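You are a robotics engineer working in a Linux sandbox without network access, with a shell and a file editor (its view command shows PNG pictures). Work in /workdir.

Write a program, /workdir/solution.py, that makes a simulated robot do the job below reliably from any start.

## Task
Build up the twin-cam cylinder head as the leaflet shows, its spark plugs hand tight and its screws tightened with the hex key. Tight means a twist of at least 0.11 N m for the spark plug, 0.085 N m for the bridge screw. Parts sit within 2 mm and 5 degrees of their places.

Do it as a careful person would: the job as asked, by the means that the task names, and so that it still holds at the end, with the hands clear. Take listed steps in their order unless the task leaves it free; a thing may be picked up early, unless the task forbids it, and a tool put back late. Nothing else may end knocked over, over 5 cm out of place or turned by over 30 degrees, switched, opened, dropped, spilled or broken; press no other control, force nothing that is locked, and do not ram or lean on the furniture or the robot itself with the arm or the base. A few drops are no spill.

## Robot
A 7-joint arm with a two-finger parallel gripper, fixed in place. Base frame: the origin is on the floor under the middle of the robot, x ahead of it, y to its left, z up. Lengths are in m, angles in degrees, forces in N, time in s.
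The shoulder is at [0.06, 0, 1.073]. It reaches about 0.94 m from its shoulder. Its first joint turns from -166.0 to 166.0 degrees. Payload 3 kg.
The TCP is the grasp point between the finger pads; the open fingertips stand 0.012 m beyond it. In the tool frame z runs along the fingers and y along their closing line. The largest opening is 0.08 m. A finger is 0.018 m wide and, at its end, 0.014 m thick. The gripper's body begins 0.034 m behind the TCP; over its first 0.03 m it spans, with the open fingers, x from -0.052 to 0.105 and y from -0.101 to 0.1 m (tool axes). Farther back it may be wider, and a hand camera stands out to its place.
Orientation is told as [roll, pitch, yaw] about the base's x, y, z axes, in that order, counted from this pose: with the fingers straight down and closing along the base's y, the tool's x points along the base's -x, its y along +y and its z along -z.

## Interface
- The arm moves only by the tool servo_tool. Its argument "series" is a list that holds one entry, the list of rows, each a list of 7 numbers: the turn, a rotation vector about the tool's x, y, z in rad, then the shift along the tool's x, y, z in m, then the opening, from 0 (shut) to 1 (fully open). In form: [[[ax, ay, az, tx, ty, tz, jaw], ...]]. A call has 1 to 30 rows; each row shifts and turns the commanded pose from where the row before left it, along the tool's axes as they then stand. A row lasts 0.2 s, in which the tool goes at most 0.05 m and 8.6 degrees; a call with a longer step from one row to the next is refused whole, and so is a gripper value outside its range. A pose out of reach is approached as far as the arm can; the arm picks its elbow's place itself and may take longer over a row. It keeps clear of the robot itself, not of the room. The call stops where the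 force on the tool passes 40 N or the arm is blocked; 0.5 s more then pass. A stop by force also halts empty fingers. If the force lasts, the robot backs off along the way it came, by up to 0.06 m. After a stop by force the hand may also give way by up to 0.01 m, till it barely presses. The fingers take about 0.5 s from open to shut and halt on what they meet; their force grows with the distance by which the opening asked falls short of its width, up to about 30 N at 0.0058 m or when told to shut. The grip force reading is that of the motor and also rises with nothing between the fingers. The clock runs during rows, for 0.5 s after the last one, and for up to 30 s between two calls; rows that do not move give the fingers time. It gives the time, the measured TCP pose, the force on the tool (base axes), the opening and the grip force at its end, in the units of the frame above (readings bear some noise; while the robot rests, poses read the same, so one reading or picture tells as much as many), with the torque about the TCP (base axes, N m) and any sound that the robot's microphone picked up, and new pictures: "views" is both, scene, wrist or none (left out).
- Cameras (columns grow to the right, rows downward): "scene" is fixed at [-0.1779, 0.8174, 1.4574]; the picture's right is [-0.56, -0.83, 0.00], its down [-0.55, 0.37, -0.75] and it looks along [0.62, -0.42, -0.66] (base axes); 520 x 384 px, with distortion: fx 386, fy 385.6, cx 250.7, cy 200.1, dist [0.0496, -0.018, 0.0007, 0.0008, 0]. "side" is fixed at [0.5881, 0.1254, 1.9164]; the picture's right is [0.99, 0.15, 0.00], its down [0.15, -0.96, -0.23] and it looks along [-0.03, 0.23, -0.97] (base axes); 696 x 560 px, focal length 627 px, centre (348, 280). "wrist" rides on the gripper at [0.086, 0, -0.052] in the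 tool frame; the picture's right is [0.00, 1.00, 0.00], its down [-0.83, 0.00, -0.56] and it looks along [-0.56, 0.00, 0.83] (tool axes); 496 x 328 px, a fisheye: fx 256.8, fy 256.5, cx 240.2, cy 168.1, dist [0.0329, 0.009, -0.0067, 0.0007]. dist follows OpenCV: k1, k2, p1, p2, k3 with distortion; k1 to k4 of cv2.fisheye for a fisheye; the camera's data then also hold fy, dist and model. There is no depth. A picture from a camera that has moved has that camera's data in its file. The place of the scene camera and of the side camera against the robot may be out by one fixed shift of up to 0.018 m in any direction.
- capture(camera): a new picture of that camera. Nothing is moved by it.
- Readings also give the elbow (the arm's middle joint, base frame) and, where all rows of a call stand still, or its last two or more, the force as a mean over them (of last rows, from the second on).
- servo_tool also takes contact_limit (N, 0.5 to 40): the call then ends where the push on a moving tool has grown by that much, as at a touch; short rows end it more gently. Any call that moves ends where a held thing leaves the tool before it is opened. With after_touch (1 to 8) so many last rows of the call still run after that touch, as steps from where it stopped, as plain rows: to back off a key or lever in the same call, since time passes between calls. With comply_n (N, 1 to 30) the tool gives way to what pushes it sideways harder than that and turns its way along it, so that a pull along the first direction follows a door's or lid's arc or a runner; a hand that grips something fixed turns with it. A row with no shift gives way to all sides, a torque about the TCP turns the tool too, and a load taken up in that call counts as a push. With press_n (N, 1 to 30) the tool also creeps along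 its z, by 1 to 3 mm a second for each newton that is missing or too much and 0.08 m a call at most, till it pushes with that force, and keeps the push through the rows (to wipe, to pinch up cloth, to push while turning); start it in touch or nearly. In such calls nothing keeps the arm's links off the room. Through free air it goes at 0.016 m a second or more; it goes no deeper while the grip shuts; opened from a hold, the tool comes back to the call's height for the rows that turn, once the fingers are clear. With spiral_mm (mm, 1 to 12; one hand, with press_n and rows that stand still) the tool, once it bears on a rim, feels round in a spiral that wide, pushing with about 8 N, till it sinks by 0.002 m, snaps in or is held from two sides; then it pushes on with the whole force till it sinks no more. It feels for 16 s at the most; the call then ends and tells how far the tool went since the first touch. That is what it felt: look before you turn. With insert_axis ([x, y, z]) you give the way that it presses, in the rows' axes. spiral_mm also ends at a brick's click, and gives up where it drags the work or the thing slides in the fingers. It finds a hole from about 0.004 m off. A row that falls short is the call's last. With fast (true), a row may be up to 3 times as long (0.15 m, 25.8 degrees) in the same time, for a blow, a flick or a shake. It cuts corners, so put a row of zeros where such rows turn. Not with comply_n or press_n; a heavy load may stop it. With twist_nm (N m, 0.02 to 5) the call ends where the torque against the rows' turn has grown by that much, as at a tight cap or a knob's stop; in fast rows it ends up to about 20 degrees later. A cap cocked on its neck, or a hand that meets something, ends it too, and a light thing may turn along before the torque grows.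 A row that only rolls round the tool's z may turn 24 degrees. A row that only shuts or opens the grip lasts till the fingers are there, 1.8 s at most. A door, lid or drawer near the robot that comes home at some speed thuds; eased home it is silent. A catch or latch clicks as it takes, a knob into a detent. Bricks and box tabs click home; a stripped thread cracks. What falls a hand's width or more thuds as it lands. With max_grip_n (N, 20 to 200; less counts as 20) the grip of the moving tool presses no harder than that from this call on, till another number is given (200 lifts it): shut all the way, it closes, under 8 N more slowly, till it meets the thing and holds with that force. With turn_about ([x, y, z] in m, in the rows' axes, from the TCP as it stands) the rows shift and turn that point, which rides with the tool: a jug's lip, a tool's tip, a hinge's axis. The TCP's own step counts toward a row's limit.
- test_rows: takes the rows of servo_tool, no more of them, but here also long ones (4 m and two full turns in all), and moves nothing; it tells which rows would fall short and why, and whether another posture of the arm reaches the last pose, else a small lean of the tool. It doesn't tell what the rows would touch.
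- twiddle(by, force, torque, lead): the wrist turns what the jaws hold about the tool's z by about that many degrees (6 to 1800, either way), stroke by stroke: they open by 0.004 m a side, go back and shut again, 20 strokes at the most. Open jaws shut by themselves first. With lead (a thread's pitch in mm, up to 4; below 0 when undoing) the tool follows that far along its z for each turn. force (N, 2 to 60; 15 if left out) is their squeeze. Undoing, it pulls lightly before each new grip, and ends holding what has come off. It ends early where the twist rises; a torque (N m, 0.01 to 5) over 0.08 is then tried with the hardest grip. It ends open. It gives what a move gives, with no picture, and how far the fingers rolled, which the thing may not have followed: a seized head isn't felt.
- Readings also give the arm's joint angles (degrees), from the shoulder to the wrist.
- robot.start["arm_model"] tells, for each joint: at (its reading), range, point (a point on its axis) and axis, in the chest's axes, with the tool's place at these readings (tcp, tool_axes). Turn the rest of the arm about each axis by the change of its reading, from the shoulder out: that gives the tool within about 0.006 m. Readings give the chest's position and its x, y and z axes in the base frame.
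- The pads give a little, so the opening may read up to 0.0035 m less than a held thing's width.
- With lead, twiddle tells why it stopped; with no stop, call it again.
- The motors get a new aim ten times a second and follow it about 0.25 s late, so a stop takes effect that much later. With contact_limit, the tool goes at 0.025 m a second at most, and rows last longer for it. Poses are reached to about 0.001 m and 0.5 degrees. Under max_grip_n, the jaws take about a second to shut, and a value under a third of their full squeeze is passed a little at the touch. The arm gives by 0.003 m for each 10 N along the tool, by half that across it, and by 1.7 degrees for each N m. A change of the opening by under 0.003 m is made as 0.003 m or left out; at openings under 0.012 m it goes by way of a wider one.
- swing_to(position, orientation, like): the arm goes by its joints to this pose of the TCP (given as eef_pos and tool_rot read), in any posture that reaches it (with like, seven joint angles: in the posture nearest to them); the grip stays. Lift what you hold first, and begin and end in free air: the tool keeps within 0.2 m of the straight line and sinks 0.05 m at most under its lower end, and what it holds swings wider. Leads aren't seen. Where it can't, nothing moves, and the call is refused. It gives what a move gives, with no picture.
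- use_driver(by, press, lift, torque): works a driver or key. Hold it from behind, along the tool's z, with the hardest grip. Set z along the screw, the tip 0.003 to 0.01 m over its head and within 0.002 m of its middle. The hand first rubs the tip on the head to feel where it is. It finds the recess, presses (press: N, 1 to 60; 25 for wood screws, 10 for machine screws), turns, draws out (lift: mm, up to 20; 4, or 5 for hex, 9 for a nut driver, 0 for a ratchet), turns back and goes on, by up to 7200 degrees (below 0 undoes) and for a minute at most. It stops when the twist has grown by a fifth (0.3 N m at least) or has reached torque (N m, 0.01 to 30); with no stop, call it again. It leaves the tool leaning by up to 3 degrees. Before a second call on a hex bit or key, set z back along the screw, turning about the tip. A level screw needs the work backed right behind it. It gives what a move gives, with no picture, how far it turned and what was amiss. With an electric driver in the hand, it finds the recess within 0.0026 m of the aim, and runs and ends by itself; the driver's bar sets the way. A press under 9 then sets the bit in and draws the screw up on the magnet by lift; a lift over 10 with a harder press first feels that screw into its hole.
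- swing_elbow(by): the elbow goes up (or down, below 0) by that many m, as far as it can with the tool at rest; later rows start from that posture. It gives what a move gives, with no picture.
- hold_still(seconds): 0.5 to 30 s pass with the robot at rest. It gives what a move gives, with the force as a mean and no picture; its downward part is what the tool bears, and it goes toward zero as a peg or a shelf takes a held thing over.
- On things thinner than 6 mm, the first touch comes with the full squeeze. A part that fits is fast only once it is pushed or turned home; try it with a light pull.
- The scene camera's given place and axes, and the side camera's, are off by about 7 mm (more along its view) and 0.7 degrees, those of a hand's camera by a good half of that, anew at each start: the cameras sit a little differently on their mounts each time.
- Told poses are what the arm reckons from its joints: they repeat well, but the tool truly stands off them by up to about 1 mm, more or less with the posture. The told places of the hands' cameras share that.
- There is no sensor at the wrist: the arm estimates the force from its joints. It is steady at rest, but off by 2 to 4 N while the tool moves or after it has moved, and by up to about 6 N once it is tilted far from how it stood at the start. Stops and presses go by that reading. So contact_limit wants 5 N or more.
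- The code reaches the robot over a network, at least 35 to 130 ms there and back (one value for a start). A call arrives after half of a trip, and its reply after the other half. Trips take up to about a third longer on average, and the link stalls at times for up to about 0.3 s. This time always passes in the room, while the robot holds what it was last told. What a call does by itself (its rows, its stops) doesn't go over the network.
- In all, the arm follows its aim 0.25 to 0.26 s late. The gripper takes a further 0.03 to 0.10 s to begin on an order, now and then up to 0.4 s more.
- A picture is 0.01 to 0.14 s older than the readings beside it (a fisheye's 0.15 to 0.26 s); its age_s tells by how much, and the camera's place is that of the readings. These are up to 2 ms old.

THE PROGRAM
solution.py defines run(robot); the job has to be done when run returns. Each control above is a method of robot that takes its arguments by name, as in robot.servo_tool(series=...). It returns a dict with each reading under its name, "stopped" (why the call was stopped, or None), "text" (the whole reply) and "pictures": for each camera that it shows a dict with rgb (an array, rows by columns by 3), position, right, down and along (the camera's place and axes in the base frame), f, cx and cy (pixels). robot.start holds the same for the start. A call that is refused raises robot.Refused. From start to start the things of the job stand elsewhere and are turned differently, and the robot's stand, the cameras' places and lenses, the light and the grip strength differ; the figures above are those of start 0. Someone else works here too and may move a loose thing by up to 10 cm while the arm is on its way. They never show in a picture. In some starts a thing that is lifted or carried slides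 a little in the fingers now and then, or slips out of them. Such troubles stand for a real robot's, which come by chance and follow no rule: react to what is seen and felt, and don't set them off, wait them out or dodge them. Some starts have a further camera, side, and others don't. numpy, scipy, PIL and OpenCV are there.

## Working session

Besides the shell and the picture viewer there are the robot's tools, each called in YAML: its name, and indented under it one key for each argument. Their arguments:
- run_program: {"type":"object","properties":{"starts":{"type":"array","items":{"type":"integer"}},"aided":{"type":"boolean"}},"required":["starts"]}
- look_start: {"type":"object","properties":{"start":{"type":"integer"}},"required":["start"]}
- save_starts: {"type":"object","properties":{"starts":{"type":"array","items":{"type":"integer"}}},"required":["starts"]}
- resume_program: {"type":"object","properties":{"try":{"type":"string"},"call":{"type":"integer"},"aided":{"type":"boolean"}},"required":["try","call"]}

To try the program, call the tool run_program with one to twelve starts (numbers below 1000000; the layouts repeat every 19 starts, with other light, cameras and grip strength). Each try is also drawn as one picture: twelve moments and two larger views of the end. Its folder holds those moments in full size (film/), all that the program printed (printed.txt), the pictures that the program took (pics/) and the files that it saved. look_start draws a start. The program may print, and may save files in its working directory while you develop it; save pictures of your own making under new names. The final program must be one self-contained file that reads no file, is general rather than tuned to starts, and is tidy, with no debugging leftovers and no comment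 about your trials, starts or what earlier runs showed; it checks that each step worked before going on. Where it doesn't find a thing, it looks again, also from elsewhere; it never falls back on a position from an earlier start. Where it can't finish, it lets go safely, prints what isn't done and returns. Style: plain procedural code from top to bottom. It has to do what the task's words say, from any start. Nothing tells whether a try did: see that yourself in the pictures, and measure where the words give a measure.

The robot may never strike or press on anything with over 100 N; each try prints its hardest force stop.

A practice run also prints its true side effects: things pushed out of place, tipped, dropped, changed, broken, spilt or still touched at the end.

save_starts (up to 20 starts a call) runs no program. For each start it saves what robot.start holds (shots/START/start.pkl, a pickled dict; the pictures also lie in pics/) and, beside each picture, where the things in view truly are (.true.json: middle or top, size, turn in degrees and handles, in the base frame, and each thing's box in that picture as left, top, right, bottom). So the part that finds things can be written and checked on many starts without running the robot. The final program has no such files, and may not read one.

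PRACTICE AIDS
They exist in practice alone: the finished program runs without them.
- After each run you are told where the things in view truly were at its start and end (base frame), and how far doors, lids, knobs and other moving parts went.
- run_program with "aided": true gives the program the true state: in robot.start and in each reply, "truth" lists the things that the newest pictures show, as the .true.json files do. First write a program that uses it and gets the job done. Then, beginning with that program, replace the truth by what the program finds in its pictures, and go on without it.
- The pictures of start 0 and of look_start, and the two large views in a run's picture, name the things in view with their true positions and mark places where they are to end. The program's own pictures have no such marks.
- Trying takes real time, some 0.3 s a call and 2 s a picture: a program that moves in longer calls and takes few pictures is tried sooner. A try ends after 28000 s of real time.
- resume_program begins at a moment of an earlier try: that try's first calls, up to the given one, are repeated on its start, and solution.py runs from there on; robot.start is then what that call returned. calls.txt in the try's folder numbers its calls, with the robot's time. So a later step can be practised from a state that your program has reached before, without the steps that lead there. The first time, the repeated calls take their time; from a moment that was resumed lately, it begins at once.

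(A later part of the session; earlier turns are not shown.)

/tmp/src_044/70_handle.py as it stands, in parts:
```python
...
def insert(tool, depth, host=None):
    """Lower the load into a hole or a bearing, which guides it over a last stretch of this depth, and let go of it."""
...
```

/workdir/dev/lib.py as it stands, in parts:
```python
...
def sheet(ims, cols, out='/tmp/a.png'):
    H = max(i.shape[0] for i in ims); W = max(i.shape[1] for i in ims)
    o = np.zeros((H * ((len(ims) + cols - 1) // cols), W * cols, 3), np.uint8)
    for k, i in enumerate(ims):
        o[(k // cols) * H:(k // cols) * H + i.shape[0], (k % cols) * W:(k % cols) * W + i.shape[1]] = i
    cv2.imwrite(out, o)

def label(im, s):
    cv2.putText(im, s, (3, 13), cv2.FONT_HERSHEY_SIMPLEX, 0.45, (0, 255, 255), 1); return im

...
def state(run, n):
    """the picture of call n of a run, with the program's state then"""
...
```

```bash
cd /workdir; export OMP_NUM_THREADS=1; sed -n 380,400p runs/044_start225/all.txt | cut -c1-220; ls runs/044_start225/c0[34]*.pkl | tr '\n' ' ' | sed 's/runs.044_start225.//g'; cat > dev/t320.py <<'E'
import sys; sys.path.insert(0,'/workdir/dev')
from lib import *
run=sys.argv[1]; ns=[int(a) for a in sys.argv[2:]]
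ims=[]
for n in ns:
    cam=state(run+'/',n)
    ims.append(label(np.ascontiguousarray(np.clip(cam['rgb'],0,255).astype(np.uint8)[::-1,::-1,::-1]),str(n)))
sheet(ims,3)
E
python3 dev/t320.py 044_start225 395 416 418 433 446 453 461 463 465
```

```text
380 servo_tool 1101.1 <-29.3 -43.6 127.3|0.01 -0.09 -1.00> rot [-3.9  3.2  1.2] F [ 2.   0.5 -1.3] T [-0.07, 0.19, 0.16] open 80.0 g 0.1 J [  4  20  31 113 -14  55  41] {} 30 
381 servo_tool 1103.7 <-26.2 -36.5 127.4|-0.00 -0.00 -1.00> rot [ -0.1   0.1 -59.8] F [-0.4  0.2 -1. ] T [0.07, 0.04, 0.09] open 80.0 g 0.0 J [ 11  18  22 116  -8  48  98] {} 10 
382 servo_tool 1104.7 <-26.2 -36.5 127.3|-0.00 -0.00 -1.00> rot [ -0.1   0.1 -59.7] F [-0.4  0.3 -0.9] T [0.07, 0.04, 0.09] open 80.0 g 0.1 J [ 11  18  22 116  -8  48  98] {'views': 'wrist'} 2 
383 servo_tool 1113.3 <-97.4 -43.0 78.7|-0.00 -0.00 -1.00> rot [ -0.2   0.1 -49.5] F [0.9 0.8 0.3] T [-0.09, -0.01, 0.24] open 80.0 g 0.0 J [ 16  20  24 121 -12  41  97] {} 5 
384 servo_tool 1114.3 <-97.5 -42.9 78.7|-0.00 -0.00 -1.00> rot [ -0.2   0.1 -49.6] F [0.7 0.9 0.4] T [-0.1, -0.01, 0.24] open 80.0 g 0.2 J [ 16  20  24 121 -12  41  97] {'views': 'wrist'} 2 
385 servo_tool 1120.9 <246.7 -22.1 -19.8|0.01 0.00 -1.00> rot [ -0.2   0.3 117. ] F [ 1.   1.5 -0.3] T [-0.11, 0.12, 0.15] open 80.0 g 0.0 J [-17  58  38  81 -40  54 -86] {} 28 
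386 servo_tool 1121.9 <246.3 -22.0 -19.8|0.01 0.00 -1.00> rot [ -0.2   0.3 117. ] F [ 1.   1.1 -0.8] T [-0.06, 0.11, 0.13] open 80.0 g 0.0 J [-17  58  38  81 -40  54 -86] {'views': 'wrist'} 2 
387 servo_tool 1123.6 <246.3 -22.0 -19.8|0.01 0.00 -1.00> rot [ -0.2   0.3 117. ] F [ 1.   1.2 -0.9] T [-0.07, 0.11, 0.14] open 24.6 g 0.0 J [-17  58  38  81 -40  54 -86] {} 3 
388 servo_tool 1124.4 <245.8 -22.4 -27.1|-0.00 -0.00 -1.00> rot [  0.1  -0.1 117.5] F [0.8 1.  0.8] T [-0.07, 0.16, 0.02] open 24.6 g 0.1 J [-17  59  37  81 -40  54 -87] {} 1 
389 servo_tool 1127.8 <246.3 -22.0 -65.0|-0.00 -0.00 -1.00> rot [  0.2  -0.1 117. ] F [-0.7 -0.4  0.4] T [0.06, 0.03, 0.15] open 24.6 g 0.0 J [-16  64  37  78 -43  52 -85] {'contact_limit': 6} 14 
390 servo_tool 1129.2 <246.3 -22.0 -64.9|-0.00 -0.00 -1.00> rot [  0.1  -0.1 117. ] F [-1.2 -0.5  0.9] T [0.12, 0.06, 0.18] open 17.7 g 42.0 J [-16  64  37  78 -43  52 -85] {} 3 
391 servo_tool 1130.2 <246.3 -22.5 -39.8|-0.00 -0.00 -1.00> rot [  0.2  -0.1 117. ] F [ 0.5 -0.4 -2.9] T [0.01, 0.11, 0.02] open 17.7 g 41.9 J [-17  61  38  80 -42  53 -86] {} 2 
392 servo_tool 1134.5 <-88.6 0.1 74.4|0.00 0.01 -1.00> rot [-0.2 -0.5 45.5] F [-0.1  0.9 -0.6] T [-0.09, -0.09, 0.08] open 17.7 g 41.4 J [  2  31  39 111 -27  47  10] {} 18 
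393 servo_tool 1135.5 <-88.3 -0.0 74.4|0.00 0.01 -1.00> rot [-0.2 -0.5 45. ] F [ 0.3  3.4 -1.5] T [-0.35, -0.02, 0.13] open 17.7 g 42.0 J [  2  31  39 111 -27  47  11] {'views': 'wrist'} 2 
394 servo_tool 1137.2 <-87.5 -0.2 53.2|-0.01 0.00 -1.00> rot [ 0.3  0.  45.1] F [-0.9  1.1 -2.4] T [-0.02, -0.08, 0.14] open 17.7 g 42.2 J [  3  34  38 110 -28  45  11] {} 4 
395 servo_tool 1138.7 <-88.2 0.3 54.1|0.00 0.01 -1.00> rot [-0.1 -0.3 45.2] F [-1.9 -1.1 -1.3] T [0.22, -0.16, 0.17] open 17.7 g 42.0 J [  4  33  37 111 -28  45  12] {} 4 
396 servo_tool 1139.8 <-88.5 0.2 52.8|0.00 0.01 -1.00> rot [-0.2 -0.3 45.2] F [-0.5 -0.7 -0.6] T [0.18, -0.03, 0.26] open 17.7 g 42.3 J [  4  34  37 110 -28  45  12] {} 3 
397 servo_tool 1141.0 <-87.7 -0.1 53.8|0.00 -0.01 -1.00> rot [ 0.   0.4 45.2] F [ 0.9  1.3 -2.2] T [-0.04, 0.1, 0.2] open 17.7 g 41.9 J [  4  34  37 110 -28  46  11] {} 3 
398 servo_tool 1143.5 <-87.3 0.1 39.6|-0.00 -0.00 -1.00> rot [ 0.2  0.  45.2] F [-2.   1.   0.2] T [-0.01, -0.13, 0.11] open 17.7 g 42.1 J [  4  35  36 110 -29  44  12] {'contact_limit': 6} 8 stopped in row 8: force chan
399 servo_tool 1144.9 <-87.2 0.1 39.6|-0.00 0.00 -1.00> rot [ 0.2  0.  44.7] F [-1.6  0.3  1.5] T [0.03, -0.14, 0.15] open 24.6 g 0.1 J [  4  35  36 110 -29  44  12] {} 3 
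400 servo_tool 1146.1 <-87.5 -0.2 80.0|-0.00 0.00 -1.00> rot [ 0.2  0.  44.7] F [-1.1 -0.6 -0.9] T [-0.02, -0.18, 0.1] open 24.6 g 0.1 J [  2  31  39 110 -25  48  10] {} 3 
c0304.pkl c0319.pkl c0326.pkl c0335.pkl c0337.pkl c0339.pkl c0341.pkl c0344.pkl c0351.pkl c0360.pkl c0362.pkl c0364.pkl c0366.pkl c0368.pkl c0377.pkl c0379.pkl c0382.pkl c0384.pkl c0386.pkl c0393.pkl c0408.pkl c0416.pkl c0418.pkl c0420.pkl c0422.pkl c0426.pkl c0433.pkl c0446.pkl c0453.pkl c0461.pkl c0463.pkl c0465.pkl c0467.pkl c0469.pkl c0471.pkl c0473.pkl c0475.pkl c0477.pkl c0479.pkl c0481.pkl c0483.pkl c0485.pkl c0488.pkl c0490.pkl c0497.pkl Traceback (most recent call last):
  File "/workdir/dev/t320.py", line 6, in <module>
    cam=state(run+'/',n)
  File "/workdir/dev/lib.py", line 75, in state
    cam, (a, r, t), truth = pickle.load(open(d + '/c%04d.pkl' % n, 'rb'))
                                        ~~~~^^^^^^^^^^^^^^^^^^^^^^^^^^^^
FileNotFoundError: [Errno 2] No such file or directory: '/workdir/runs/044_start225/c0395.pkl'
```

```bash
cd /workdir; export OMP_NUM_THREADS=1; python3 dev/t320.py 044_start225 393 416 433 446 453 461 463 465 467
```

```text
(no output)
```

View /tmp/a.png

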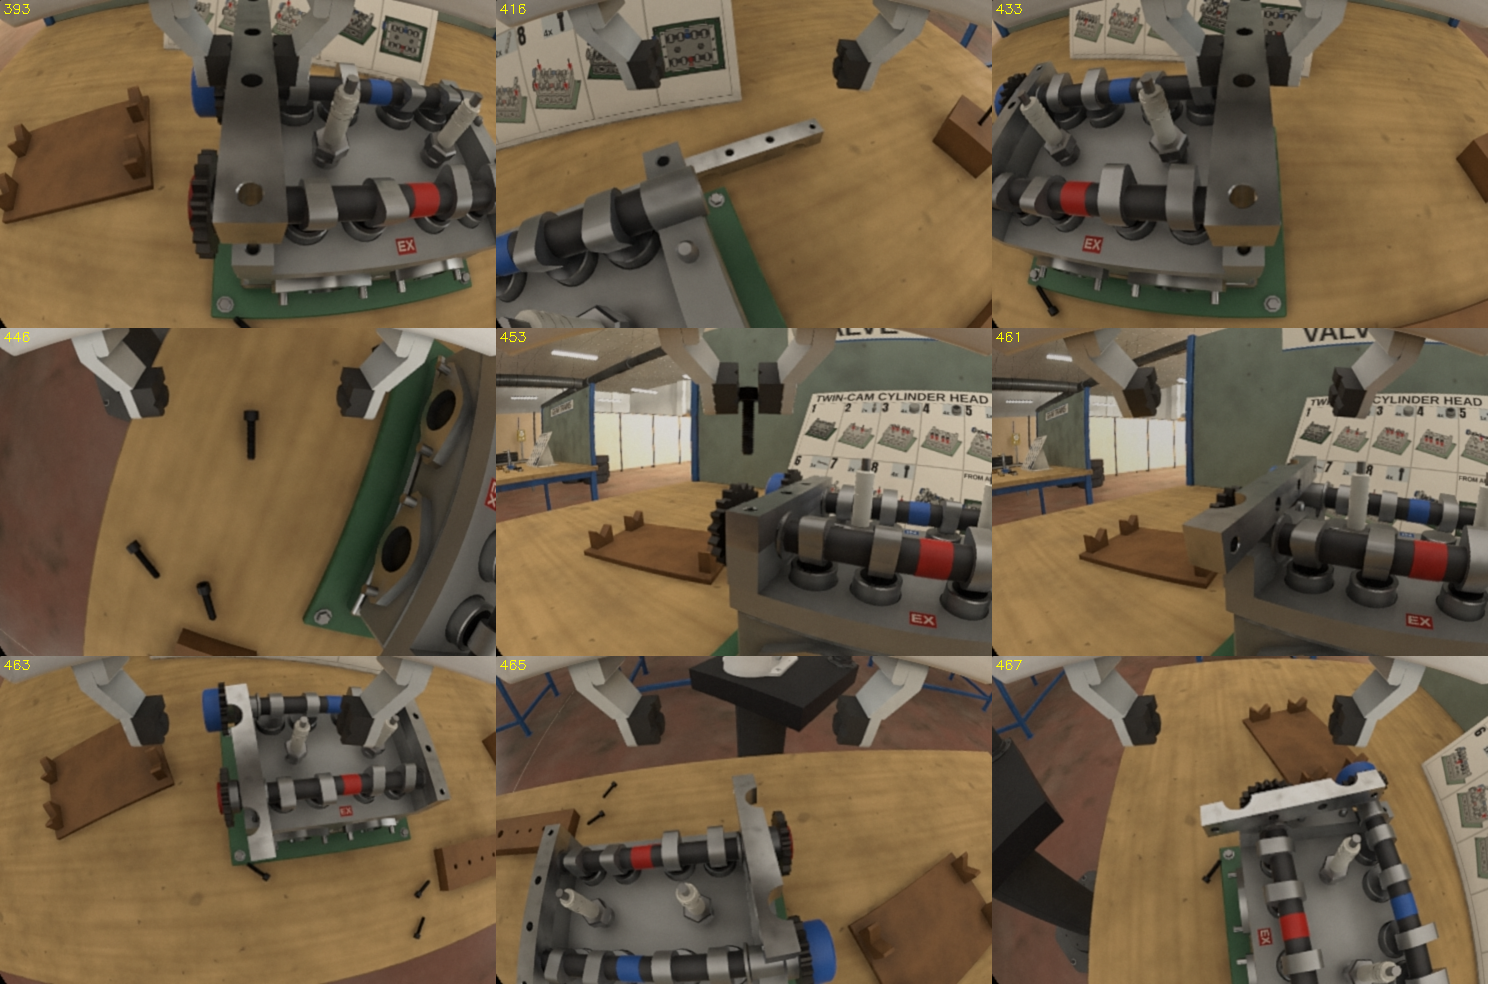

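```bash
cd /workdir; W=200 dev/lg 044_start225 444 470; cat src/70_handle.py
```

```text
 446 1253 refit -> 0.9286 screw<23.2 -169.5 -79.5|-0.93 -0.35 0.10> [cam446] 
 449 1259 lower -> 0.0004025 <-3.3 -179.1 -64.9|0.59 0.21 -0.78> off [0.4 0. 0.4]
 450 1260 grasp -> None grip(use 0 w 10) n2 open 8.4
 451 1261 insert <-82.5 -73.5 59.5|-0.35 0.61 -0.71> 0.0108
 453 1267 gauge -> 0 cam453 held-nominal [-0.6 0. 0.2]
 458 1275 lower -> 0.0001395 <-82.5 -74.0 59.4|-0.35 0.62 -0.70> off [-0.2 0.2 0.1]
 461 1279 refit -> 0 screw<-88.0 -64.0 20.7|0 0 1> [cam461] 
 461 1279 sits -> False 
 467 1297 refit -> 0.3538 screw<-89.1 -68.5 24.3|-0.03 0 1> [cam463 cam465 cam467] 
 467 1297 refit -> 0.3286 screw<-89.7 -68.5 24.5|-0.03 0 1> [cam463 cam465 cam467] 
 467 1297 refit -> 0.403 screw<-91.3 -68.4 28.1|0.05 0.08 1> [cam463 cam465 cam467] 
 467 1297 refit -> 0.3333 screw<-91.9 -68.5 28.0|0.06 0.08 0.99> [cam463 cam465 cam467] 
 467 1297 refit -> 0.3867 screw<-87.6 -68.4 27.1|-0.08 0.04 1> [cam463 cam465 cam467] 
 467 1297 refit -> 0.3333 screw<-88.0 -68.6 26.6|-0.08 0.04 1> [cam463 cam465 cam467] 
 467 1297 find_again screw<-91.9 -68.5 28.0|0.06 0.08 0.99>
 467 1297 look_round [0.496 0.342 0.865] screw<-91.9 -68.5 28.0|0.06 0.08 0.99>


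# ---------------------------------------------------------------- taking and putting

# Things that hold the key or a camshaft: where that then stands in their frames, and how deep it has gone in.
HOSTS = {'stand': ([(0, 0, 0.112)], 0.030), 'block': ([(-0.095, 0, 0.111), (-0.035, 0, 0.111)], 0.011),
         'rack': ([(0, -0.04, 0.036), (0, 0.04, 0.036)], 0.011)}
EMPTY = 0.001       # fingers that shut further than this hold nothing


def hosts(kind):
    return of_kind('rack') if kind in CAMS else of_kind('block') + of_kind('stand') if kind == 'key' else []


def has_slipped():
    return arm['load'] is not None and arm['opening'] < max(arm['width'] - 0.003, EMPTY)


def check_grip():
    if has_slipped():
        raise Trouble('the %s has slipped out of the fingers' % arm['load']['kind'])


def way_out(tool, way=Z):
    """The way along which open fingers come and go; a rolled hand keeps square to their closing line."""
    roll = tool[2, 1]
    return way if abs(roll) < 0.08 else (Z - roll * tool[:3, 1]) / (1 - roll ** 2)


def stand_off(tools, way):
    """The poses from which open fingers come in along a way to these poses of the tool."""
    terrain, points = relief(0.004), np.vstack([fingers(0.08), PALM])
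    lifts = np.full(len(tools), 0.045)
    for _ in range(20):
        poses = np.array([shift(lift * way_out(tool, way)) @ tool for lift, tool in zip(lifts, tools)])
        lifts += 0.005 * (headroom(terrain, poses, points) < 0.008)
    return poses


def approach(thing, tool, opening, way=Z):
    """Look at a thing from above and bring the fingers down to it. Gives False if it is not just where it was."""
    kind, before, above = thing['kind'], thing['pose'], stand_off([tool], way)[0] @ inverse(tool)
    arm['aim'], way = tool, way_out(tool, way)
    travel(above @ tool)
    if not thing['fitted'] and refit([look()], thing, reaches=(10, 6, 4, 2)) < 0.45:
        arm['failed'].append(tool)
        thing['pose'] = before
        find_again(thing)
        return False
    off, askew = apart(before, thing['pose'])
    if off > 0.002 or askew > 4:
        return False
    tool = thing['pose'] @ inverse(before) @ tool
    make_room(tool)
    set_jaws(opening)
    move(shift(-0.006 * way) @ above @ tool)
    if lower(tool) > 0.003:
        arm['blocked'].append(tool)
        move(above @ tool, step=0.015)
        look_round(tool[:3, 3])
        raise Trouble('the fingers met something on the way to the %s' % kind)
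    return True


def grasp(thing, number):
    """Shut the fingers on a thing. They centre it and set it square, but do not shift it along the pads."""
    grip = GRIPS[thing['kind']][number]
    nominal = inverse(grip['pose'])
    seen = min(inverse(arm['pose']) @ likenesses(thing['kind'], thing['pose']),
               key=lambda pose: np.abs(pose - nominal).sum())
    error = seen @ grip['pose']
    set_jaws(0)
    if arm['opening'] < EMPTY or not (grip['use'] > FIT or abs(arm['opening'] + 0.0008 - grip['width']) < 0.002):
        set_jaws(grip['opening'])
        rise(0.04, way_out(arm['pose']))
        find_again(thing)
        raise Trouble('the fingers did not get hold of the %s' % thing['kind'])
    held = shift(error[0, 3], 0, error[2, 3]) @ turn(Y, np.degrees(error[0, 2])) @ nominal
    arm.update(load=thing, grip=grip, number=number, held=held, width=arm['opening'])


def seeming_shift(cam, points, a, b):
    """How far apart, in m across the line of sight, these points of a thing are in two poses."""
    sights = [apply(pose, points) - cam['pose'][:3, 3] for pose in (a, b)]
    return (np.radians(angle(*sights)) * np.linalg.norm(sights[0], axis=1)).mean()


def gauge(cam):
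    """See how the load sits in the fingers, in which it may have slid or turned. Tells how far it has moved there."""
    cam, thing = mount_camera(dict(cam)), arm['load']
    pose = cam['tool'] @ arm['held']
    outline = outline_among(thing, pose)
    marks = outline(apply(inverse(pose), cam['pose'][:3, 3]))
    slides = np.mgrid[-3:10.1:0.8, -9:9.1:1.5, -10:10.1:1].reshape(3, -1).T
    poses = np.array([shift(0, 0, -down / 1000) @ cam['tool'] @ shift(along / 1000, 0, 0) @ turn(Y, tilt) @ arm['held']
                      for down, along, tilt in slides])
    strength = edge_strength(cam, marks, poses)
    crosswise, far = abs(marks[:, 3:6] @ arm['held'][1, :3]) > 0.7, apply(arm['held'], marks[:, :3])[:, 2] > 0.06
    scores = sum(strength[:, group].mean(1) for group in (crosswise & far, crosswise & ~far, ~crosswise) if group.any())
    best = poses[np.argmax(scores / (scores.max() + 1e-6) - np.abs(slides) @ [0.006, 0.01, 0.008])]
    seen, share = fit_pose([cam], outline, best, (0.001, 0.0003, 0.001, 0.5, 1, 0.5), (4, 2.5, 2), cam['tool'])
    moved = seeming_shift(cam, corners_of(thing['kind']), pose, seen)
    if share > 0.4 and (moved > 0.003 or thing['kind'] == 'key'):
        arm['held'] = inverse(cam['tool']) @ seen
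        return moved
    return 0.0


def gauge_key(tool):
    """See how the key sits in the fingers, near a pose of the tool, where the bare bench lies behind its tip."""
    steps = sorted(grid(0.24, 0.24, 0.02).reshape(-1, 3), key=np.linalg.norm)
    poses = np.array([shift(step) @ tool for step in steps])
    tip, terrain = apply(arm['held'], TIP), relief(0.02)
    sight = tip - room['mount'][:3, 3]
    behind = tip + np.linspace(0, (room['bench'] - apply(tool, tip)[2]) / (tool[2, :3] @ sight), 30)[:, None] * sight
    good = (headroom(terrain, poses, behind) > -0.001) & (headroom(terrain, poses, hand_points()) > 0.005)
    good &= inward(poses[:, :3, 3] + tool[:3, :3] @ behind[-1]) > 0
    good[good] = solve_joints(poses[good])[1]
    travel(poses[good.argmax()])
    gauge(look())


def let_go():
    """Open the fingers a little, and draw them off."""
    thing = arm['load']
    thing['pose'] = upright(thing['kind'], arm['pose'] @ arm['held'])
    arm['load'] = None
    set_jaws(max(arm['grip']['opening'], arm['opening'] + 2 * PLAY))
    rise(0.04, way_out(arm['pose']))


def aimed(tool):
    """A tool pose that was planned for the grip as it should be, set right for the grip as it is."""
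    return tool @ inverse(arm['grip']['pose']) @ inverse(arm['held'])


def set_down(tool):
    """Put the load down on the bench, and see how it has come to lie."""
    thing, arm['aim'] = arm['load'], tool
    travel(shift(0, 0, 0.03) @ tool)
    make_room(tool)
    lower(shift(0, 0, 0.0005) @ tool)
    let_go()
    find_again(thing)


def feel_for_hole(goal, depth):
    """Try a screw's tip at one spot after another, till it goes in or gives way in the fingers."""
    axes, heights = turn(Z, heading(goal[:3, 2])), []
    for step in sorted(grid(2, 1, 1).reshape(-1, 3), key=lambda step: np.linalg.norm(step * [1, 1.1, 0])):
        aside = shift(apply(axes, step * [0.002, 0.0015, 0])) @ goal
        settle(shift(0, 0, depth + 0.006) @ aside)
        heights.append(lower(aside))
        if has_slipped() or heights[-1] < max(depth - 0.003, heights[0] - 0.0012):
            return


def insert(tool, depth, host=None):
    """Lower the load into a hole or a bearing, which guides it over a last stretch of this depth, and let go of it."""
    kind, arm['aim'] = arm['load']['kind'], tool
    hover = shift(0, 0, depth + (0.045 if kind in CAMS else 0.028))
    if kind == 'key':
        gauge_key(hover @ tool)
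    travel(hover @ aimed(tool))
    cam = look()
    if host:
        before = host['pose']
        if shown([cam], host) < 0.55 or refit([cam], host) < 0.4:
            host['pose'] = before
            if refit(pictures_of(middle_of(host['kind'], before), 0.22, 3), host) > 0.4:
                return insert(host['pose'] @ inverse(before) @ tool, depth)
            find_again(host)
            raise Trouble('the %s is not where it was' % host['kind'])
        tool = host['pose'] @ inverse(before) @ tool
    if kind in RODS + ('bridge',) and gauge(cam):
        raise Trouble('the %s has slid in the fingers' % kind)
    goal = aimed(tool)
    make_room(goal)
    if kind == 'screw':
        feel_for_hole(goal, depth)
    else:
        settle(shift(0, 0, depth + 0.006) @ goal)
        if lower(goal) > 0.002:
            push_down(10, **{} if kind in CAMS else dict(spiral_mm=4))
    check_grip()
    if arm['pose'][2, 3] > goal[2, 3] + depth - 0.003:
        rise(depth + 0.02)
        raise Trouble('the %s does not go into its place' % kind)
    let_go()


def stow(tool):
    """Put the key into its stand or the block, or a camshaft into the rack, whichever the tool's pose is meant for."""
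    thing = arm['load']
    kind, place = thing['kind'], (tool @ inverse(arm['grip']['pose']))[:2, 3]
    host = min(hosts(kind), key=lambda host: np.linalg.norm(host['pose'][:2, 3] - place) / size_of(host['kind']))
    insert(tool, HOSTS[host['kind']][1], host)
    if locate(pictures_of(middle_of(kind, thing['pose']), 0.22, 3), thing) < 0.45:
        find_again(thing)
        raise Trouble('the %s has not stayed in the %s' % (kind, host['kind']))


# ---------------------------------------------------------------- choosing grips and stopovers

SPOTS = grid(0.65, 0.35, 0.005) - DECK * Z      # places on the bench, in the head's frame


def inward(points):
    """How far points lie inside the part of the bench over which things were found spread."""
    spots = apply(inverse(room['head']), points)[..., :2]
    return np.minimum(spots - room['spread'].min(0), room['spread'].max(0) - spots).min(-1)


def gaps(thing, height):
    """For each spot, how far it is to any other thing that is higher than this."""
    level, to_map = relief(0, thing)
    cells = tuple((apply(to_map @ room['head'], SPOTS)[..., :2] * 1000).astype(int).transpose(2, 0, 1))
    return cv2.distanceTransform(np.uint8(level <= height), cv2.DIST_L2, 3)[cells] / 1000


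def worth(thing):
    """How well each spot suits a thing that is to be taken from there: clear of others, and in easy reach."""
    places, half = apply(room['head'], SPOTS), size_of(thing['kind']) / 2
    return (np.minimum(gaps(thing, 0.001) / (half + 0.05), 1) + np.minimum(gaps(thing, 0.06) / (half + 0.15), 1)
            + np.minimum(inward(places) / (half + 0.04), 1) - ((radius(places) - 0.6) / 0.3) ** 2)


def safe_rests(thing):
    """The ways in which a thing may be left on the bench. A camshaft would roll away."""
    kind, fallen = thing['kind'], thing['pose'][2, 2] < 0.9
    rests = STOCK[kind][1]
    if kind in CAMS or kind == 'key':
        return rests[1:] if kind == 'key' and fallen else []
    if kind == 'bridge' and fallen:
        return [*SIDES[:3], ON_END]
    return rests if kind in TAPPETS else rests[:1]


def stopovers(thing):
    """Poses in which a thing can be left on the way, to be taken anew."""
    kind, rests, poses = thing['kind'], safe_rests(thing), []
    if hosts(kind):
        turns = ([turn(Z, yaw) @ turn(X, roll) for yaw in (0, 180) for roll in range(0, 360, 18)] if kind in CAMS
                 else [turn(Z, yaw) for yaw in range(0, 180, 15)])
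        held = np.array([host['pose'] @ shift(spot) @ way
                         for host in hosts(kind) for spot in HOSTS[host['kind']][0] for way in turns])
        poses += list(held[headroom(relief(0, thing), held, surface_of(kind)) > (-0.004 if kind in CAMS else -0.04)])
    if rests:
        value, terrain, points = worth(thing), relief(0.012, thing), apply(rests[0], surface_of(kind)) * [1, 1, 0]
        for _ in range(2 if kind in TAPPETS else 4):
            spot = SPOTS[np.unravel_index(value.argmax(), value.shape)]
            value[np.linalg.norm(SPOTS - spot, axis=2) < 0.12] = -np.inf
            for yaw in range(0, 360, 90 if kind in TAPPETS else 30):
                place = room['head'] @ shift(spot) @ turn(Z, yaw)
                if inward(apply(place, points)).min() > 0 and headroom(terrain, place[None], points)[0] > -0.001:
                    poses += [place @ rest for rest in rests]
    return poses


def leanings(kind, pose):
    """Poses in which a thing may be let go of aslant, since it settles into this one by itself."""
    if kind in TAPPETS:
        return [shift(0, 0, 0.0047) @ pose @ shift(0.012 * Z) @ turn(Y, tilt) @ shift(-0.012 * Z) for tilt in (-22, 22)]
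    return [shift(0, 0, 0.0025) @ pose @ turn(X, 30)] if kind == 'key' and pose[2, 2] < 0.5 else []


def by_stopovers(thing, to_go):
    """For each grip, the cost of reaching the goal by way of stopovers, and the tool's pose at the first of them."""
    kind, maps, tables = thing['kind'], surroundings(thing), []
    for pose in stopovers(thing):
        costs, tools = grip_costs(kind, pose, (FIT, CARRY), maps)
        tables.append((costs, costs, tools))
        tables += [(costs + 4, *grip_costs(kind, aslant, (CARRY,), maps)) for aslant in leanings(kind, pose)]
    if not tables:
        raise Trouble('there is no room to put the %s down' % kind)
    takes, puts, tools = (np.array(part) for part in zip(*tables))
    onward = to_go
    for _ in range(8):
        total = puts + 5 + (takes + onward).min(1, keepdims=True)
        onward = np.minimum(to_go, total.min(0))
    return total.min(0), tools[total.argmin(0), np.arange(len(to_go))]


def stop_over(tool):
    kind = arm['load']['kind']
    if kind in CAMS or kind == 'key' and (tool @ inverse(arm['grip']['pose']))[2, 2] > 0.5:
        stow(tool)
    else:
        set_down(tool)


def put_aside(to_go=None):
    """Leave the load at a stopover, which suits what is to follow if that is known."""
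    thing = arm['load']
    costs, tools = by_stopovers(thing, np.zeros(len(GRIPS[thing['kind']])) if to_go is None else to_go)
    if np.isinf(costs[arm['number']]):
        raise Trouble('there is no room to put the %s down' % thing['kind'])
    stop_over(tools[arm['number']])


def outward(thing):
    """The slope on which the hand leans away from the nearest side of the head."""
    x, y, _ = apply(inverse(room['head']), middle_of(thing['kind'], thing['pose']))
    return (0.8 * np.sign(x), 0) if abs(x) - 0.02 > abs(y) else (0, 0.8 * np.sign(y))


def best_pick(candidates, to_go):
    """The cheapest way to take one of these things, given what each grip costs from there on."""
    best = dict(cost=np.inf)
    for aslant in (False, True):
        for thing in candidates:
            slope = outward(thing) if aslant else (0, 0)
            way, maps = room['head'][:3, :3] @ (*slope, 1), surroundings(thing, slope)
            costs, tools = grip_costs(thing['kind'], thing['pose'], (FIT, CARRY), maps, np.isfinite(to_go))
            some = np.flatnonzero(np.isfinite(costs))
            if aslant and len(some):
                costs[some[~solve_joints(stand_off(tools[some], way))[1]]] = np.inf
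            n = np.argmin(costs + to_go)
            if costs[n] + to_go[n] < best['cost']:
                best = dict(cost=costs[n] + to_go[n], thing=thing, number=n, tool=tools[n], way=way)
        if np.isfinite(best['cost']):
            break
    return best


def pick_up(plan):
    thing = plan['thing']
    if not approach(thing, plan['tool'], GRIPS[thing['kind']][plan['number']]['opening'], plan['way']):
        return False
    grasp(thing, plan['number'])
    rise(0.045 if thing['kind'] == 'key' else 0.025, plan['way'])
    check_grip()
    return True


def on_head(thing):
    x, y, z = apply(inverse(room['head']), middle_of(thing['kind'], thing['pose']))
    return abs(x) < 0.13 and abs(y) < 0.1 and z > -0.01


def fetch(kind, goal, uses=(FIT,), wanted=True):
    """Get a loose thing into a grip that suits a goal, with stopovers if need be. Gives the tool's pose there."""
    for _ in range(20):
        if arm['load'] and arm['load']['kind'] != kind:
            put_aside()
        strays = [thing for thing in loose(kind) if on_head(thing)][:1]
        to_go, ends = grip_costs(kind, goal, uses, surroundings(strays[0] if strays else None), wanted)
        if np.isinf(to_go.min()):
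            raise Trouble('the hand does not get to the place of the %s' % kind)
        if arm['load']:
            if np.isfinite(to_go[arm['number']]):
                return ends[arm['number']]
            put_aside(to_go)
            continue
        candidates = strays or loose(kind)
        plan = best_pick([thing for thing in candidates
                          if kind in CAMS or not strays and (kind not in RODS or lies_flat(thing))], to_go)
        if plan['cost'] >= to_go.min() + 7:
            via, stops = by_stopovers(candidates[0], to_go)
            detour = best_pick(candidates, via)
            if detour['cost'] < plan['cost']:
                if pick_up(detour):
                    stop_over(stops[detour['number']])
                continue
            if np.isinf(plan['cost']):
                dislodge(candidates, np.minimum(via, to_go) - to_go.min())
                continue
        if pick_up(plan):
            return ends[plan['number']]
    raise Trouble('no %s could be taken' % kind)
```

```bash
cd /workdir; cat src/80_job.py; cat src/20_arm.py
```

```text
# ---------------------------------------------------------------- the job

# In the leaflet's order: the kind, its seat in the head's frame, the height over the seat at which it is let go of,
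# and how deep it has gone in by then.
PARTS = ([('plug', (x, 0, -0.012), 0.006, 0.006) for x in (-PLUG_X, PLUG_X)]
         + [('large tappet', (x, CAM_Y, -0.0146), 0.004, 0.0106) for x in BORE_X]
         + [('small tappet', (x, -CAM_Y, -0.0146), 0.004, 0.0106) for x in BORE_X]
         + [('inlet cam', (0, CAM_Y, WALL), 0, 0.011), ('exhaust cam', (0, -CAM_Y, WALL), 0, 0.011)]
         + [('bridge', (x, 0, WALL), 0, 0.0085) for x in (-WALL_X, WALL_X)]
         + [('screw', (x, y, 0.0207), 0.009, 0.0108) for x in (-WALL_X, WALL_X) for y in (-SCREW_Y, SCREW_Y)])
TEETH = {'inlet cam': 2.0, 'exhaust cam': 1.3}       # a camshaft's roll at which a gap of its sprocket is on top
DRIVEN = 0.0067         # how far the key's tip goes below the top of a loose screw as it drives that home


def recover():
    """After a mishap: look for what has been dropped, or put down what is held so that it is taken anew."""
    arm['failed'].append(arm['aim'])
    thing = arm['load']
    if has_slipped():
        pose = arm['pose'] @ arm['held']
        thing['pose'], arm['load'] = shift(0, 0, room['bench'] - middle_of(thing['kind'], pose)[2]) @ pose, None
        set_jaws(arm['grip']['opening'])
        find_again(thing)
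    elif thing and thing['kind'] != 'key':
        put_aside()


def persist(step, *arguments):
    """Take a step, anew after each mishap. Pictures that show nothing to go by raise a ValueError or an IndexError."""
    for tries in range(10):
        try:
            if tries:
                recover()
            return step(*arguments)
        except (Trouble, ValueError, IndexError) as trouble:
            print('Trying again:', trouble)
    raise Lost('a step failed again and again')


def is_seated(thing, seat, views):
    """Whether a thing's pose, as these pictures gave it, is that of its seat.

    Of a screw only the head shows, and a camshaft may be rolled.
    """
    kind, points = thing['kind'], corners_of(thing['kind'])
    if kind == 'screw' or kind in CAMS:
        points = [0.028 * Z] if kind == 'screw' else [-0.1 * X, 0.1 * X]
    elif angle(seat[:3, 2], thing['pose'][:3, 2]) > 5.5:
        return False
    return all(seeming_shift(view, points, upright(kind, seat), thing['pose']) < 0.002 for view in views)


def sits(thing, seat):
    """Whether a picture shows a thing in its seat."""
    thing['pose'], cam = upright(thing['kind'], seat), look()
    return refit([cam], thing, 0.001, 1) > 0.4 and is_seated(thing, seat, [cam])


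def second_look(thing, seat, cams=None):
    """The same from several sides. If the thing is not in its seat, this finds where it is."""
    cams, tries = cams or pictures_of(middle_of(thing['kind'], seat), 0.2, 3), []
    for height in (0, 0.005, 0.01):
        thing['pose'] = upright(thing['kind'], shift(0, 0, height) @ seat)
        refit(cams, thing, 0.003, 5, (9, 6, 4))
        if thing['kind'] in CAMS:
            fit_roll(cams, thing, range(-60, 61, 15))
        tries.append((refit(cams, thing, 0.001, 2), thing['pose']))
    share, thing['pose'] = max(tries, key=lambda item: item[0])
    if share < 0.4 and not thing['fitted']:
        find_again(thing)
    return share >= 0.4 and is_seated(thing, seat, cams)


def press_home(thing, seat):
    """Press a thing down with the shut fingertips. Tells how far over its seat it stands; below zero if not felt."""
    thing['pose'] = seat
    costs, tools = grip_costs(thing['kind'], seat, (PRESS,), surroundings(thing))
    tool = arm['aim'] = tools[costs.argmin()]
    travel(shift(0, 0, 0.04) @ tool)
    set_jaws(0)
    move(shift(0, 0, 0.02) @ tool)
    high = lower(shift(0, 0, -0.003) @ tool, 8) - 0.003
    if high > 0.0015:
        push_down(22)
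        high = arm['pose'][2, 3] - tool[2, 3]
    rise(0.04)
    return high


def tighten_plug(plug, seat):
    """Screw a plug in with the fingers; tells whether it has come tight at its seat's height."""
    top = posture(apply(seat, 0.064 * Z), 45)
    travel(shift(0, 0, 0.04) @ top)
    set_jaws(0.04)
    lower(top)
    for _ in range(6):
        stopped = call('twiddle', by=1800, force=15, torque=0.2, lead=1.25)['stopped']
        if stopped:
            break
    set_jaws(0.04)
    rise(0.05)
    return bool(stopped) and (sits(plug, seat) or second_look(plug, seat))


def place(kind, seat, drop, depth):
    """Put a part of this kind into its seat, unless one that has been lost has fallen in by itself."""
    thing = dict(kind=kind, pose=seat, fitted=True)
    if kind in missing() and second_look(thing, seat) and (kind not in TAPPETS or press_home(thing, seat) > -0.0015):
        things.append(thing)
        thing['fitted'] = False
    else:
        tool = fetch(kind, shift(0, 0, drop) @ seat)
        thing = arm['load']
        insert(tool, depth)
    return thing


def lobe_contrast(cam, kind, pose):
    """How plainly a picture shows the noses of a camshaft's lobes where this pose puts them, on any background."""
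    marks = outline_of(SHAPES[kind], apply(inverse(pose), cam['pose'][:3, 3]))
    noses = marks[(abs(marks[:, 0]) < 0.07) & (np.hypot(marks[:, 1], marks[:, 2]) > 0.016) & (abs(marks[:, 3]) < 0.5)]
    if not len(noses):
        return 0.0
    return np.max([edge_strength(cam, np.hstack([noses[:, :6], np.tile(change, (len(noses), 1))]), pose[None])
                   for change in (LIGHTER, -LIGHTER, WARMER, -WARMER)], 0).mean()


def gauge_roll(thing, seat, cams):
    """How far a camshaft is rolled: roughly known by its lobes, and finely by the twenty teeth of its sprocket."""
    kind, roll = thing['kind'], heading((inverse(seat) @ thing['pose'])[1:3, 1])
    cam = pictures_of(apply(seat, -0.112 * X), 0.14, 1, seat[:3, :3] @ (1, 0, -0.6))[0]
    rims = circle(0.0243, 120) + grid(0.0015, 0.0015, 0.0003).reshape(-1, 1, 3)[..., :2]
    pixels = project(cam, apply(seat, np.insert(rims, 0, -0.112, axis=2)))
    light = hues(sample(cam['rgb'], pixels))[2]
    ripple = np.clip(light - gaussian_filter1d(light, 3, mode='wrap'), -0.15, 0.15) * sample(cam['clear'], pixels)
    wave = max(ripple @ np.exp(2j * np.pi * np.arange(120) / 6), key=abs)
    if abs(wave) > 3:
        steps = wrap(np.angle(wave, deg=True) + 20 * (TEETH[kind] - roll)) / 20 + np.array([0, -18, 18])
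        roll += max(steps, key=lambda step: sum(lobe_contrast(view, kind, thing['pose'] @ turn(X, step))
                                                for view in cams + [cam]))
    thing['pose'] = seat @ turn(X, roll)
    return roll


def roll_back(thing, seat):
    """Turn a camshaft that lies in its bearings till its lobes stand as they should."""
    plan, pose = best_pick([thing], grip_costs(thing['kind'], seat, (FIT,), surroundings(thing))[0]), thing['pose']
    if np.isfinite(plan['cost']) and approach(thing, plan['tool'], GRIPS[thing['kind']][plan['number']]['opening']):
        grasp(thing, plan['number'])
        send(rows_along([shift(0, 0, 0.001) @ seat @ inverse(pose) @ arm['pose']]) + still())
        let_go()


def confirm(thing, seat):
    """Whether a part that has just been put in sits as it should."""
    if thing['kind'] in RODS:
        return sits(thing, seat) or second_look(thing, seat)
    if thing['kind'] not in CAMS:
        high = press_home(thing, seat)
        if high < -0.0015:
            find_again(thing)
            return False
        return high < 0.0015 or second_look(thing, seat)
    for _ in range(4):
        cams = pictures_of(middle_of(thing['kind'], seat), 0.2, 3)
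        if not second_look(thing, seat, cams):
            break
        if abs(gauge_roll(thing, seat, cams)) < 3:
            return True
        roll_back(thing, seat)
    return False


def install(kind, seat, drop, depth):
    """Fit a part of this kind, anew if it does not come to sit as it should."""
    # A plug rests on its thread at first; the other parts drop into their seats.
    rest, fall = (shift(0, 0, drop) @ seat, 0) if kind == 'plug' else (seat, drop)
    for _ in range(4):
        thing = persist(place, kind, rest, fall, depth)
        if persist(confirm, thing, rest):
            break
    else:
        raise Lost('the %s does not come to sit in its place' % kind)
    if kind == 'plug':
        thing['tight'] = any(persist(tighten_plug, thing, seat) for _ in range(2))
    forget(thing)
    things.append(dict(thing, pose=seat, fitted=True))
    arm.update(failed=[], blocked=[])


def hold_key(screw):
    """Get the key into the hand so that it sits straight there."""
    for _ in range(3):
        fetch('key', room['head'] @ shift(0, -SCREW_Y, 0.18))
        gauge_key(posture(apply(screw['pose'], 0.168 * Z), 90))
        off, askew = apart(arm['held'], inverse(arm['grip']['pose']))
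        if off < 0.007 and askew < 3.5 and arm['held'][2, 3] < inverse(arm['grip']['pose'])[2, 3] + 0.0025:
            return
        put_aside()
    raise Trouble('the key does not sit straight in the fingers')


def tighten_screw(screw, spin):
    """Drive a screw home with the key; tells whether it has come tight, with the tip where it belongs."""
    hold_key(screw)
    top, tip = apply(screw['pose'], 0.0306 * Z), apply(arm['held'], TIP)
    tools = [posture(top + 0.0065 * Z, spin, lean) @ shift(-tip) for lean in np.arange(0, 5, 0.25)]
    stretches = np.linalg.norm(chain(solve_joints(tools)[0])[2][:, 5] - SHOULDER, axis=1)
    tool = arm['aim'] = tools[np.argmin(np.maximum(stretches, STRETCH))]       # it leans no more than reach calls for
    travel(shift(0, 0, 0.01) @ tool)
    settle(tool)
    for _ in range(8):
        stopped = call('use_driver', by=3600, press=10, lift=5, torque=0.25)['stopped']
        if stopped or has_slipped() or arm['pose'][2, 3] > tool[2, 3]:      # or the key creeps out of the grip
            break
        if angle(arm['pose'][:3, 2], tool[:3, 2]) > 1.5:
            pivot = apply(arm['pose'], tip)
            send(rows_along([shift(pivot) @ swing(arm['pose'][:3, 2], tool[:3, 2]) @ shift(-pivot) @ arm['pose']]))
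    end = arm['pose']       # on its way out the key is rocked about its shaft, so that it does not stick
    send(rows_along([end @ turn(Z, -0.5 - 2 * (n % 2)) @ shift(0, 0, -0.0012 * n) for n in range(1, 16)]))
    check_grip()
    miss = apply(end, tip) - (top - DRIVEN * Z)
    return 'twist' in (stopped or '') and np.linalg.norm(miss[:2]) < 0.0045 and -0.005 < miss[2] < 0.003


def key_is_home():
    return any(key is not arm['load']
               and np.linalg.norm(key['pose'][:3, 3] - apply(stand['pose'], HOSTS['stand'][0][0])) < 0.008
               and abs(key['pose'][:3, 0] @ turn(Z, room['key yaw'])[:3, 0]) > 0.9
               for key in of_kind('key') for stand in of_kind('stand'))


def return_key():
    if not key_is_home():
        stand = loose('stand')[0]['pose']
        stow(fetch('key', shift(apply(stand, HOSTS['stand'][0][0])) @ turn(Z, room['key yaw']), (FIT, CARRY)))
    if not key_is_home():
        raise Trouble('the key does not stand as it did')


def prepare():
    persist(find_head)
    persist(take_stock, FIRST_ROWS)
    if missing():
        persist(take_stock, SECOND_ROWS)
    room['key yaw'] = heading(loose('key')[0]['pose'][:3, 0])
    room['spread'] = apply(inverse(room['head']), [middle_of(thing['kind'], thing['pose']) for thing in things])[:, :2]


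def fitted(kind):
    return [thing for thing in of_kind(kind) if thing['fitted']]


def build():
    for kind, spot, drop, depth in PARTS:
        seat = room['head'] @ shift(spot)
        if not any(apart(thing['pose'], seat)[0] < 0.005 for thing in fitted(kind)):
            install(kind, seat, drop, depth)
    for spin in 2 * (135, 60, 170, 100, 25):        # where the key misses a recess, it comes back turned another way
        for screw in fitted('screw'):
            screw['tight'] = screw.get('tight') or persist(tighten_screw, screw, spin)


def check_camshafts():
    """The later work may have rolled a camshaft in its bearings."""
    for kind, spot, _, _ in PARTS:
        if kind in CAMS and not all(persist(confirm, thing, room['head'] @ shift(spot)) for thing in fitted(kind)):
            print('Not done: the %s is not known to lie as it should' % kind)


def wind_up():
    """Put down whatever is still in the hand, and take the hand clear."""
    if arm['load'] and not has_slipped():
        put_aside()
    if 'head' in room:
        travel(posture(apply(room['head'], (0, -0.1, 0.25)), 0))


def report():
    for kind in dict.fromkeys(part[0] for part in PARTS):
        short = STOCK[kind][0] - len(fitted(kind))
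        slack = sum(not thing.get('tight') for thing in fitted(kind)) if kind in RODS else 0
        if short or slack:
            print('Not done: %s, %d not fitted and %d not known to be tight' % (kind, short, slack))
    if 'key yaw' not in room or not key_is_home():
        print('Not done: the key is not known to be back in its stand')


def attempt(step, *arguments):
    """Whether a step could be carried through."""
    try:
        step(*arguments)
        return True
    except Exception as reason:
        print('Stopped:', reason)
        return False


def run(robot):
    start_up(robot)
    if attempt(prepare):
        attempt(build)
        attempt(persist, return_key)
        attempt(check_camshafts)
    if not attempt(persist, wind_up) and arm['load']:
        attempt(lower, shift(0, 0, room['bench'] - arm['pose'][2, 3]) @ arm['pose'])
        attempt(let_go)
    report()


# ---------------------------------------------------------------- the arm

def call(name, **arguments):
    """Use one of the robot's controls and keep its readings."""
    try:
        reply = getattr(arm['robot'], name)(**arguments)
    except arm['robot'].Refused as refusal:
        raise Trouble(refusal)
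    take_readings(reply)
    return reply


def take_readings(reply):
    if 'eef_pos' in reply:
        rotation = Rotation.from_euler('xyz', reply['tool_rot'], degrees=True).as_matrix()
        arm.update(pose=frame(rotation, reply['eef_pos']) @ DOWN, opening=reply['opening'],
                   force=np.array(reply['wrist_force']), joints=np.array(reply['joint angles']))


def chain(joints):
    """Tool poses, joint axes and joint points for rows of joint angles."""
    model = arm['model']
    rotation, offset = np.tile(np.eye(3), (len(joints), 1, 1)), np.tile(arm['chest'], (len(joints), 1))
    axes, points = [], []
    for j in range(7):
        axes.append(rotation @ unit(model['axis'][j]))
        points.append(rotation @ np.array(model['point'][j]) + offset)
        step = Rotation.from_rotvec(axes[j] * np.radians(joints[:, j:j + 1] - model['at'][j])).as_matrix()
        rotation = step @ rotation
        offset = np.einsum('nij,nj->ni', step, offset - points[j]) + points[j]
    poses = np.tile(np.eye(4), (len(joints), 1, 1))
    poses[:, :3, :3] = rotation @ Rotation.from_matrix(np.array(model['tool_axes']).T).as_matrix()
    poses[:, :3, 3] = rotation @ np.array(model['tcp']) + offset
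    return poses, np.stack(axes, 1), np.stack(points, 1)


def spin_of(pose):
    """The tool's turn about its own axis, counted from the radial direction, within the last joint's range."""
    upright = swing(pose[:3, 2], -Z) @ pose
    return wrap(heading(-upright[:3, 0]) - azimuth(pose[:3, 3]) - 45) + 45


def solve_joints(poses, seeds=None):
    """Joint angles, elbow up, for each tool pose, and whether the pose is reached well inside the joints' ranges."""
    poses = np.array(poses)
    low, high = np.array(arm['model']['range']).T + [[7], [-7]]
    high[3], low[3] = 168, 29
    easy = np.array([[azimuth(p[:3, 3]), 30, 0, 105, 0, 50, -spin_of(p)] for p in poses])
    joints = np.clip(easy if seeds is None else seeds, low, high)
    for n in range(45):
        now, axes, points = chain(joints)
        miss = np.concatenate([poses[:, :3, 3] - now[:, :3, 3], 0.2 * Rotation.from_matrix(
            poses[:, :3, :3] @ now[:, :3, :3].transpose(0, 2, 1)).as_rotvec()], 1)
        slope = np.concatenate([np.cross(axes, now[:, None, :3, 3] - points), 0.2 * axes], 2).transpose(0, 2, 1)
        pull = np.radians(easy - joints) * np.array([0.1, 0, 0.3, 0, 0.05, 0, 0]) * (n < 25 and seeds is None)
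        free = np.ones_like(joints)
        for _ in range(2):
            used = slope * free[:, None]
            rest = miss - np.einsum('nij,nj->ni', used, pull)
            gain = np.linalg.solve(used @ used.transpose(0, 2, 1) + 2e-4 * np.eye(6), rest[..., None])
            step = np.degrees((used.transpose(0, 2, 1) @ gain)[..., 0] + pull * free)
            free = free * ~(((joints <= low) & (step < 0)) | ((joints >= high) & (step > 0)))
        step *= np.minimum(1, 15 / (np.abs(step).max(1, keepdims=True) + 1e-9))
        joints = np.clip(joints + step, low, high)
    return joints, np.linalg.norm(miss, axis=1) < 0.0004


def rows_along(poses, step=0.04, start=None):
    """Rows that take the tool through these poses in straight lines."""
    rows, here = [], arm['pose'] if start is None else start
    for goal in poses:
        spin = Rotation.from_matrix(here[:3, :3].T @ goal[:3, :3]).as_rotvec()
        way = goal[:3, 3] - here[:3, 3]
        n = int(max(1, np.ceil(np.linalg.norm(way) / step), np.ceil(np.degrees(np.linalg.norm(spin)) / 8)))
        for i in range(n):
            axes = here[:3, :3] @ Rotation.from_rotvec(spin * i / n).as_matrix()
            rows.append([*map(float, spin / n), *map(float, axes.T @ way / n), arm['jaw']])
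        here = goal
    return rows


def still(n=1):
    return [[0.0] * 6 + [arm['jaw']] for _ in range(n)]


def send(rows, **options):
    for i in range(0, len(rows), 30):
        reply = call('servo_tool', series=[rows[i:i + 30]], **options)
        if reply['stopped']:
            break
    return reply


def move(*poses, step=0.04):
    """Go through free air in straight lines."""
    for way in (poses, poses[-1:]):
        reply = send(rows_along(way, step))
        off, askew = apart(arm['pose'], poses[-1])
        if reply['stopped'] or off > 0.03:
            break
        if off < 0.004 and askew < 2:
            return
    raise Trouble('the arm did not get there: %s' % reply['stopped'])


def settle(goal, tolerance=0.0004):
    """Come to a pose exactly. The arm ignores very short steps, so it comes in anew from a little above."""
    for _ in range(4):
        off, askew = apart(arm['pose'], goal)
        if off < tolerance and askew < 0.3:
            return
        above = shift(0, 0, 0.004) @ goal
        wide = [above @ turn((1, 1, 1), 1.5)] if askew >= 0.3 else []
        if send(rows_along(wide + [above, goal]) + still())['stopped']:
            raise Trouble('the arm met something')


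def set_jaws(opening, **options):
    arm['jaw'] = float(np.clip(opening / 0.08, 0, 1))
    return send(still(3), **options)


def lower(goal, limit=6):
    """Go slowly to a pose, and stop at a touch. Tells how far above that pose the tool ends."""
    for _ in range(2):
        way = arm['pose'][:3, 3] - goal[:3, 3]
        near = shift(way * min(1, 0.008 / np.linalg.norm(way))) @ goal
        rows = rows_along([near], 0.004) if np.linalg.norm(way) > 0.009 else []
        send(rows + rows_along([goal], 0.0015, near if rows else None), contact_limit=limit)
        short = arm['pose'][2, 3] - goal[2, 3]
        if short < 0.002:
            break
    return short


def push_down(force, rows=None, **options):
    """Press straight down with a force, through some rows or at rest."""
    return send(rows or still(8), press_n=force, insert_axis=(-arm['pose'][2, :3]).tolist(), **options)


def rise(height, way=Z):
    move(shift(height * way) @ arm['pose'], step=0.015)
```

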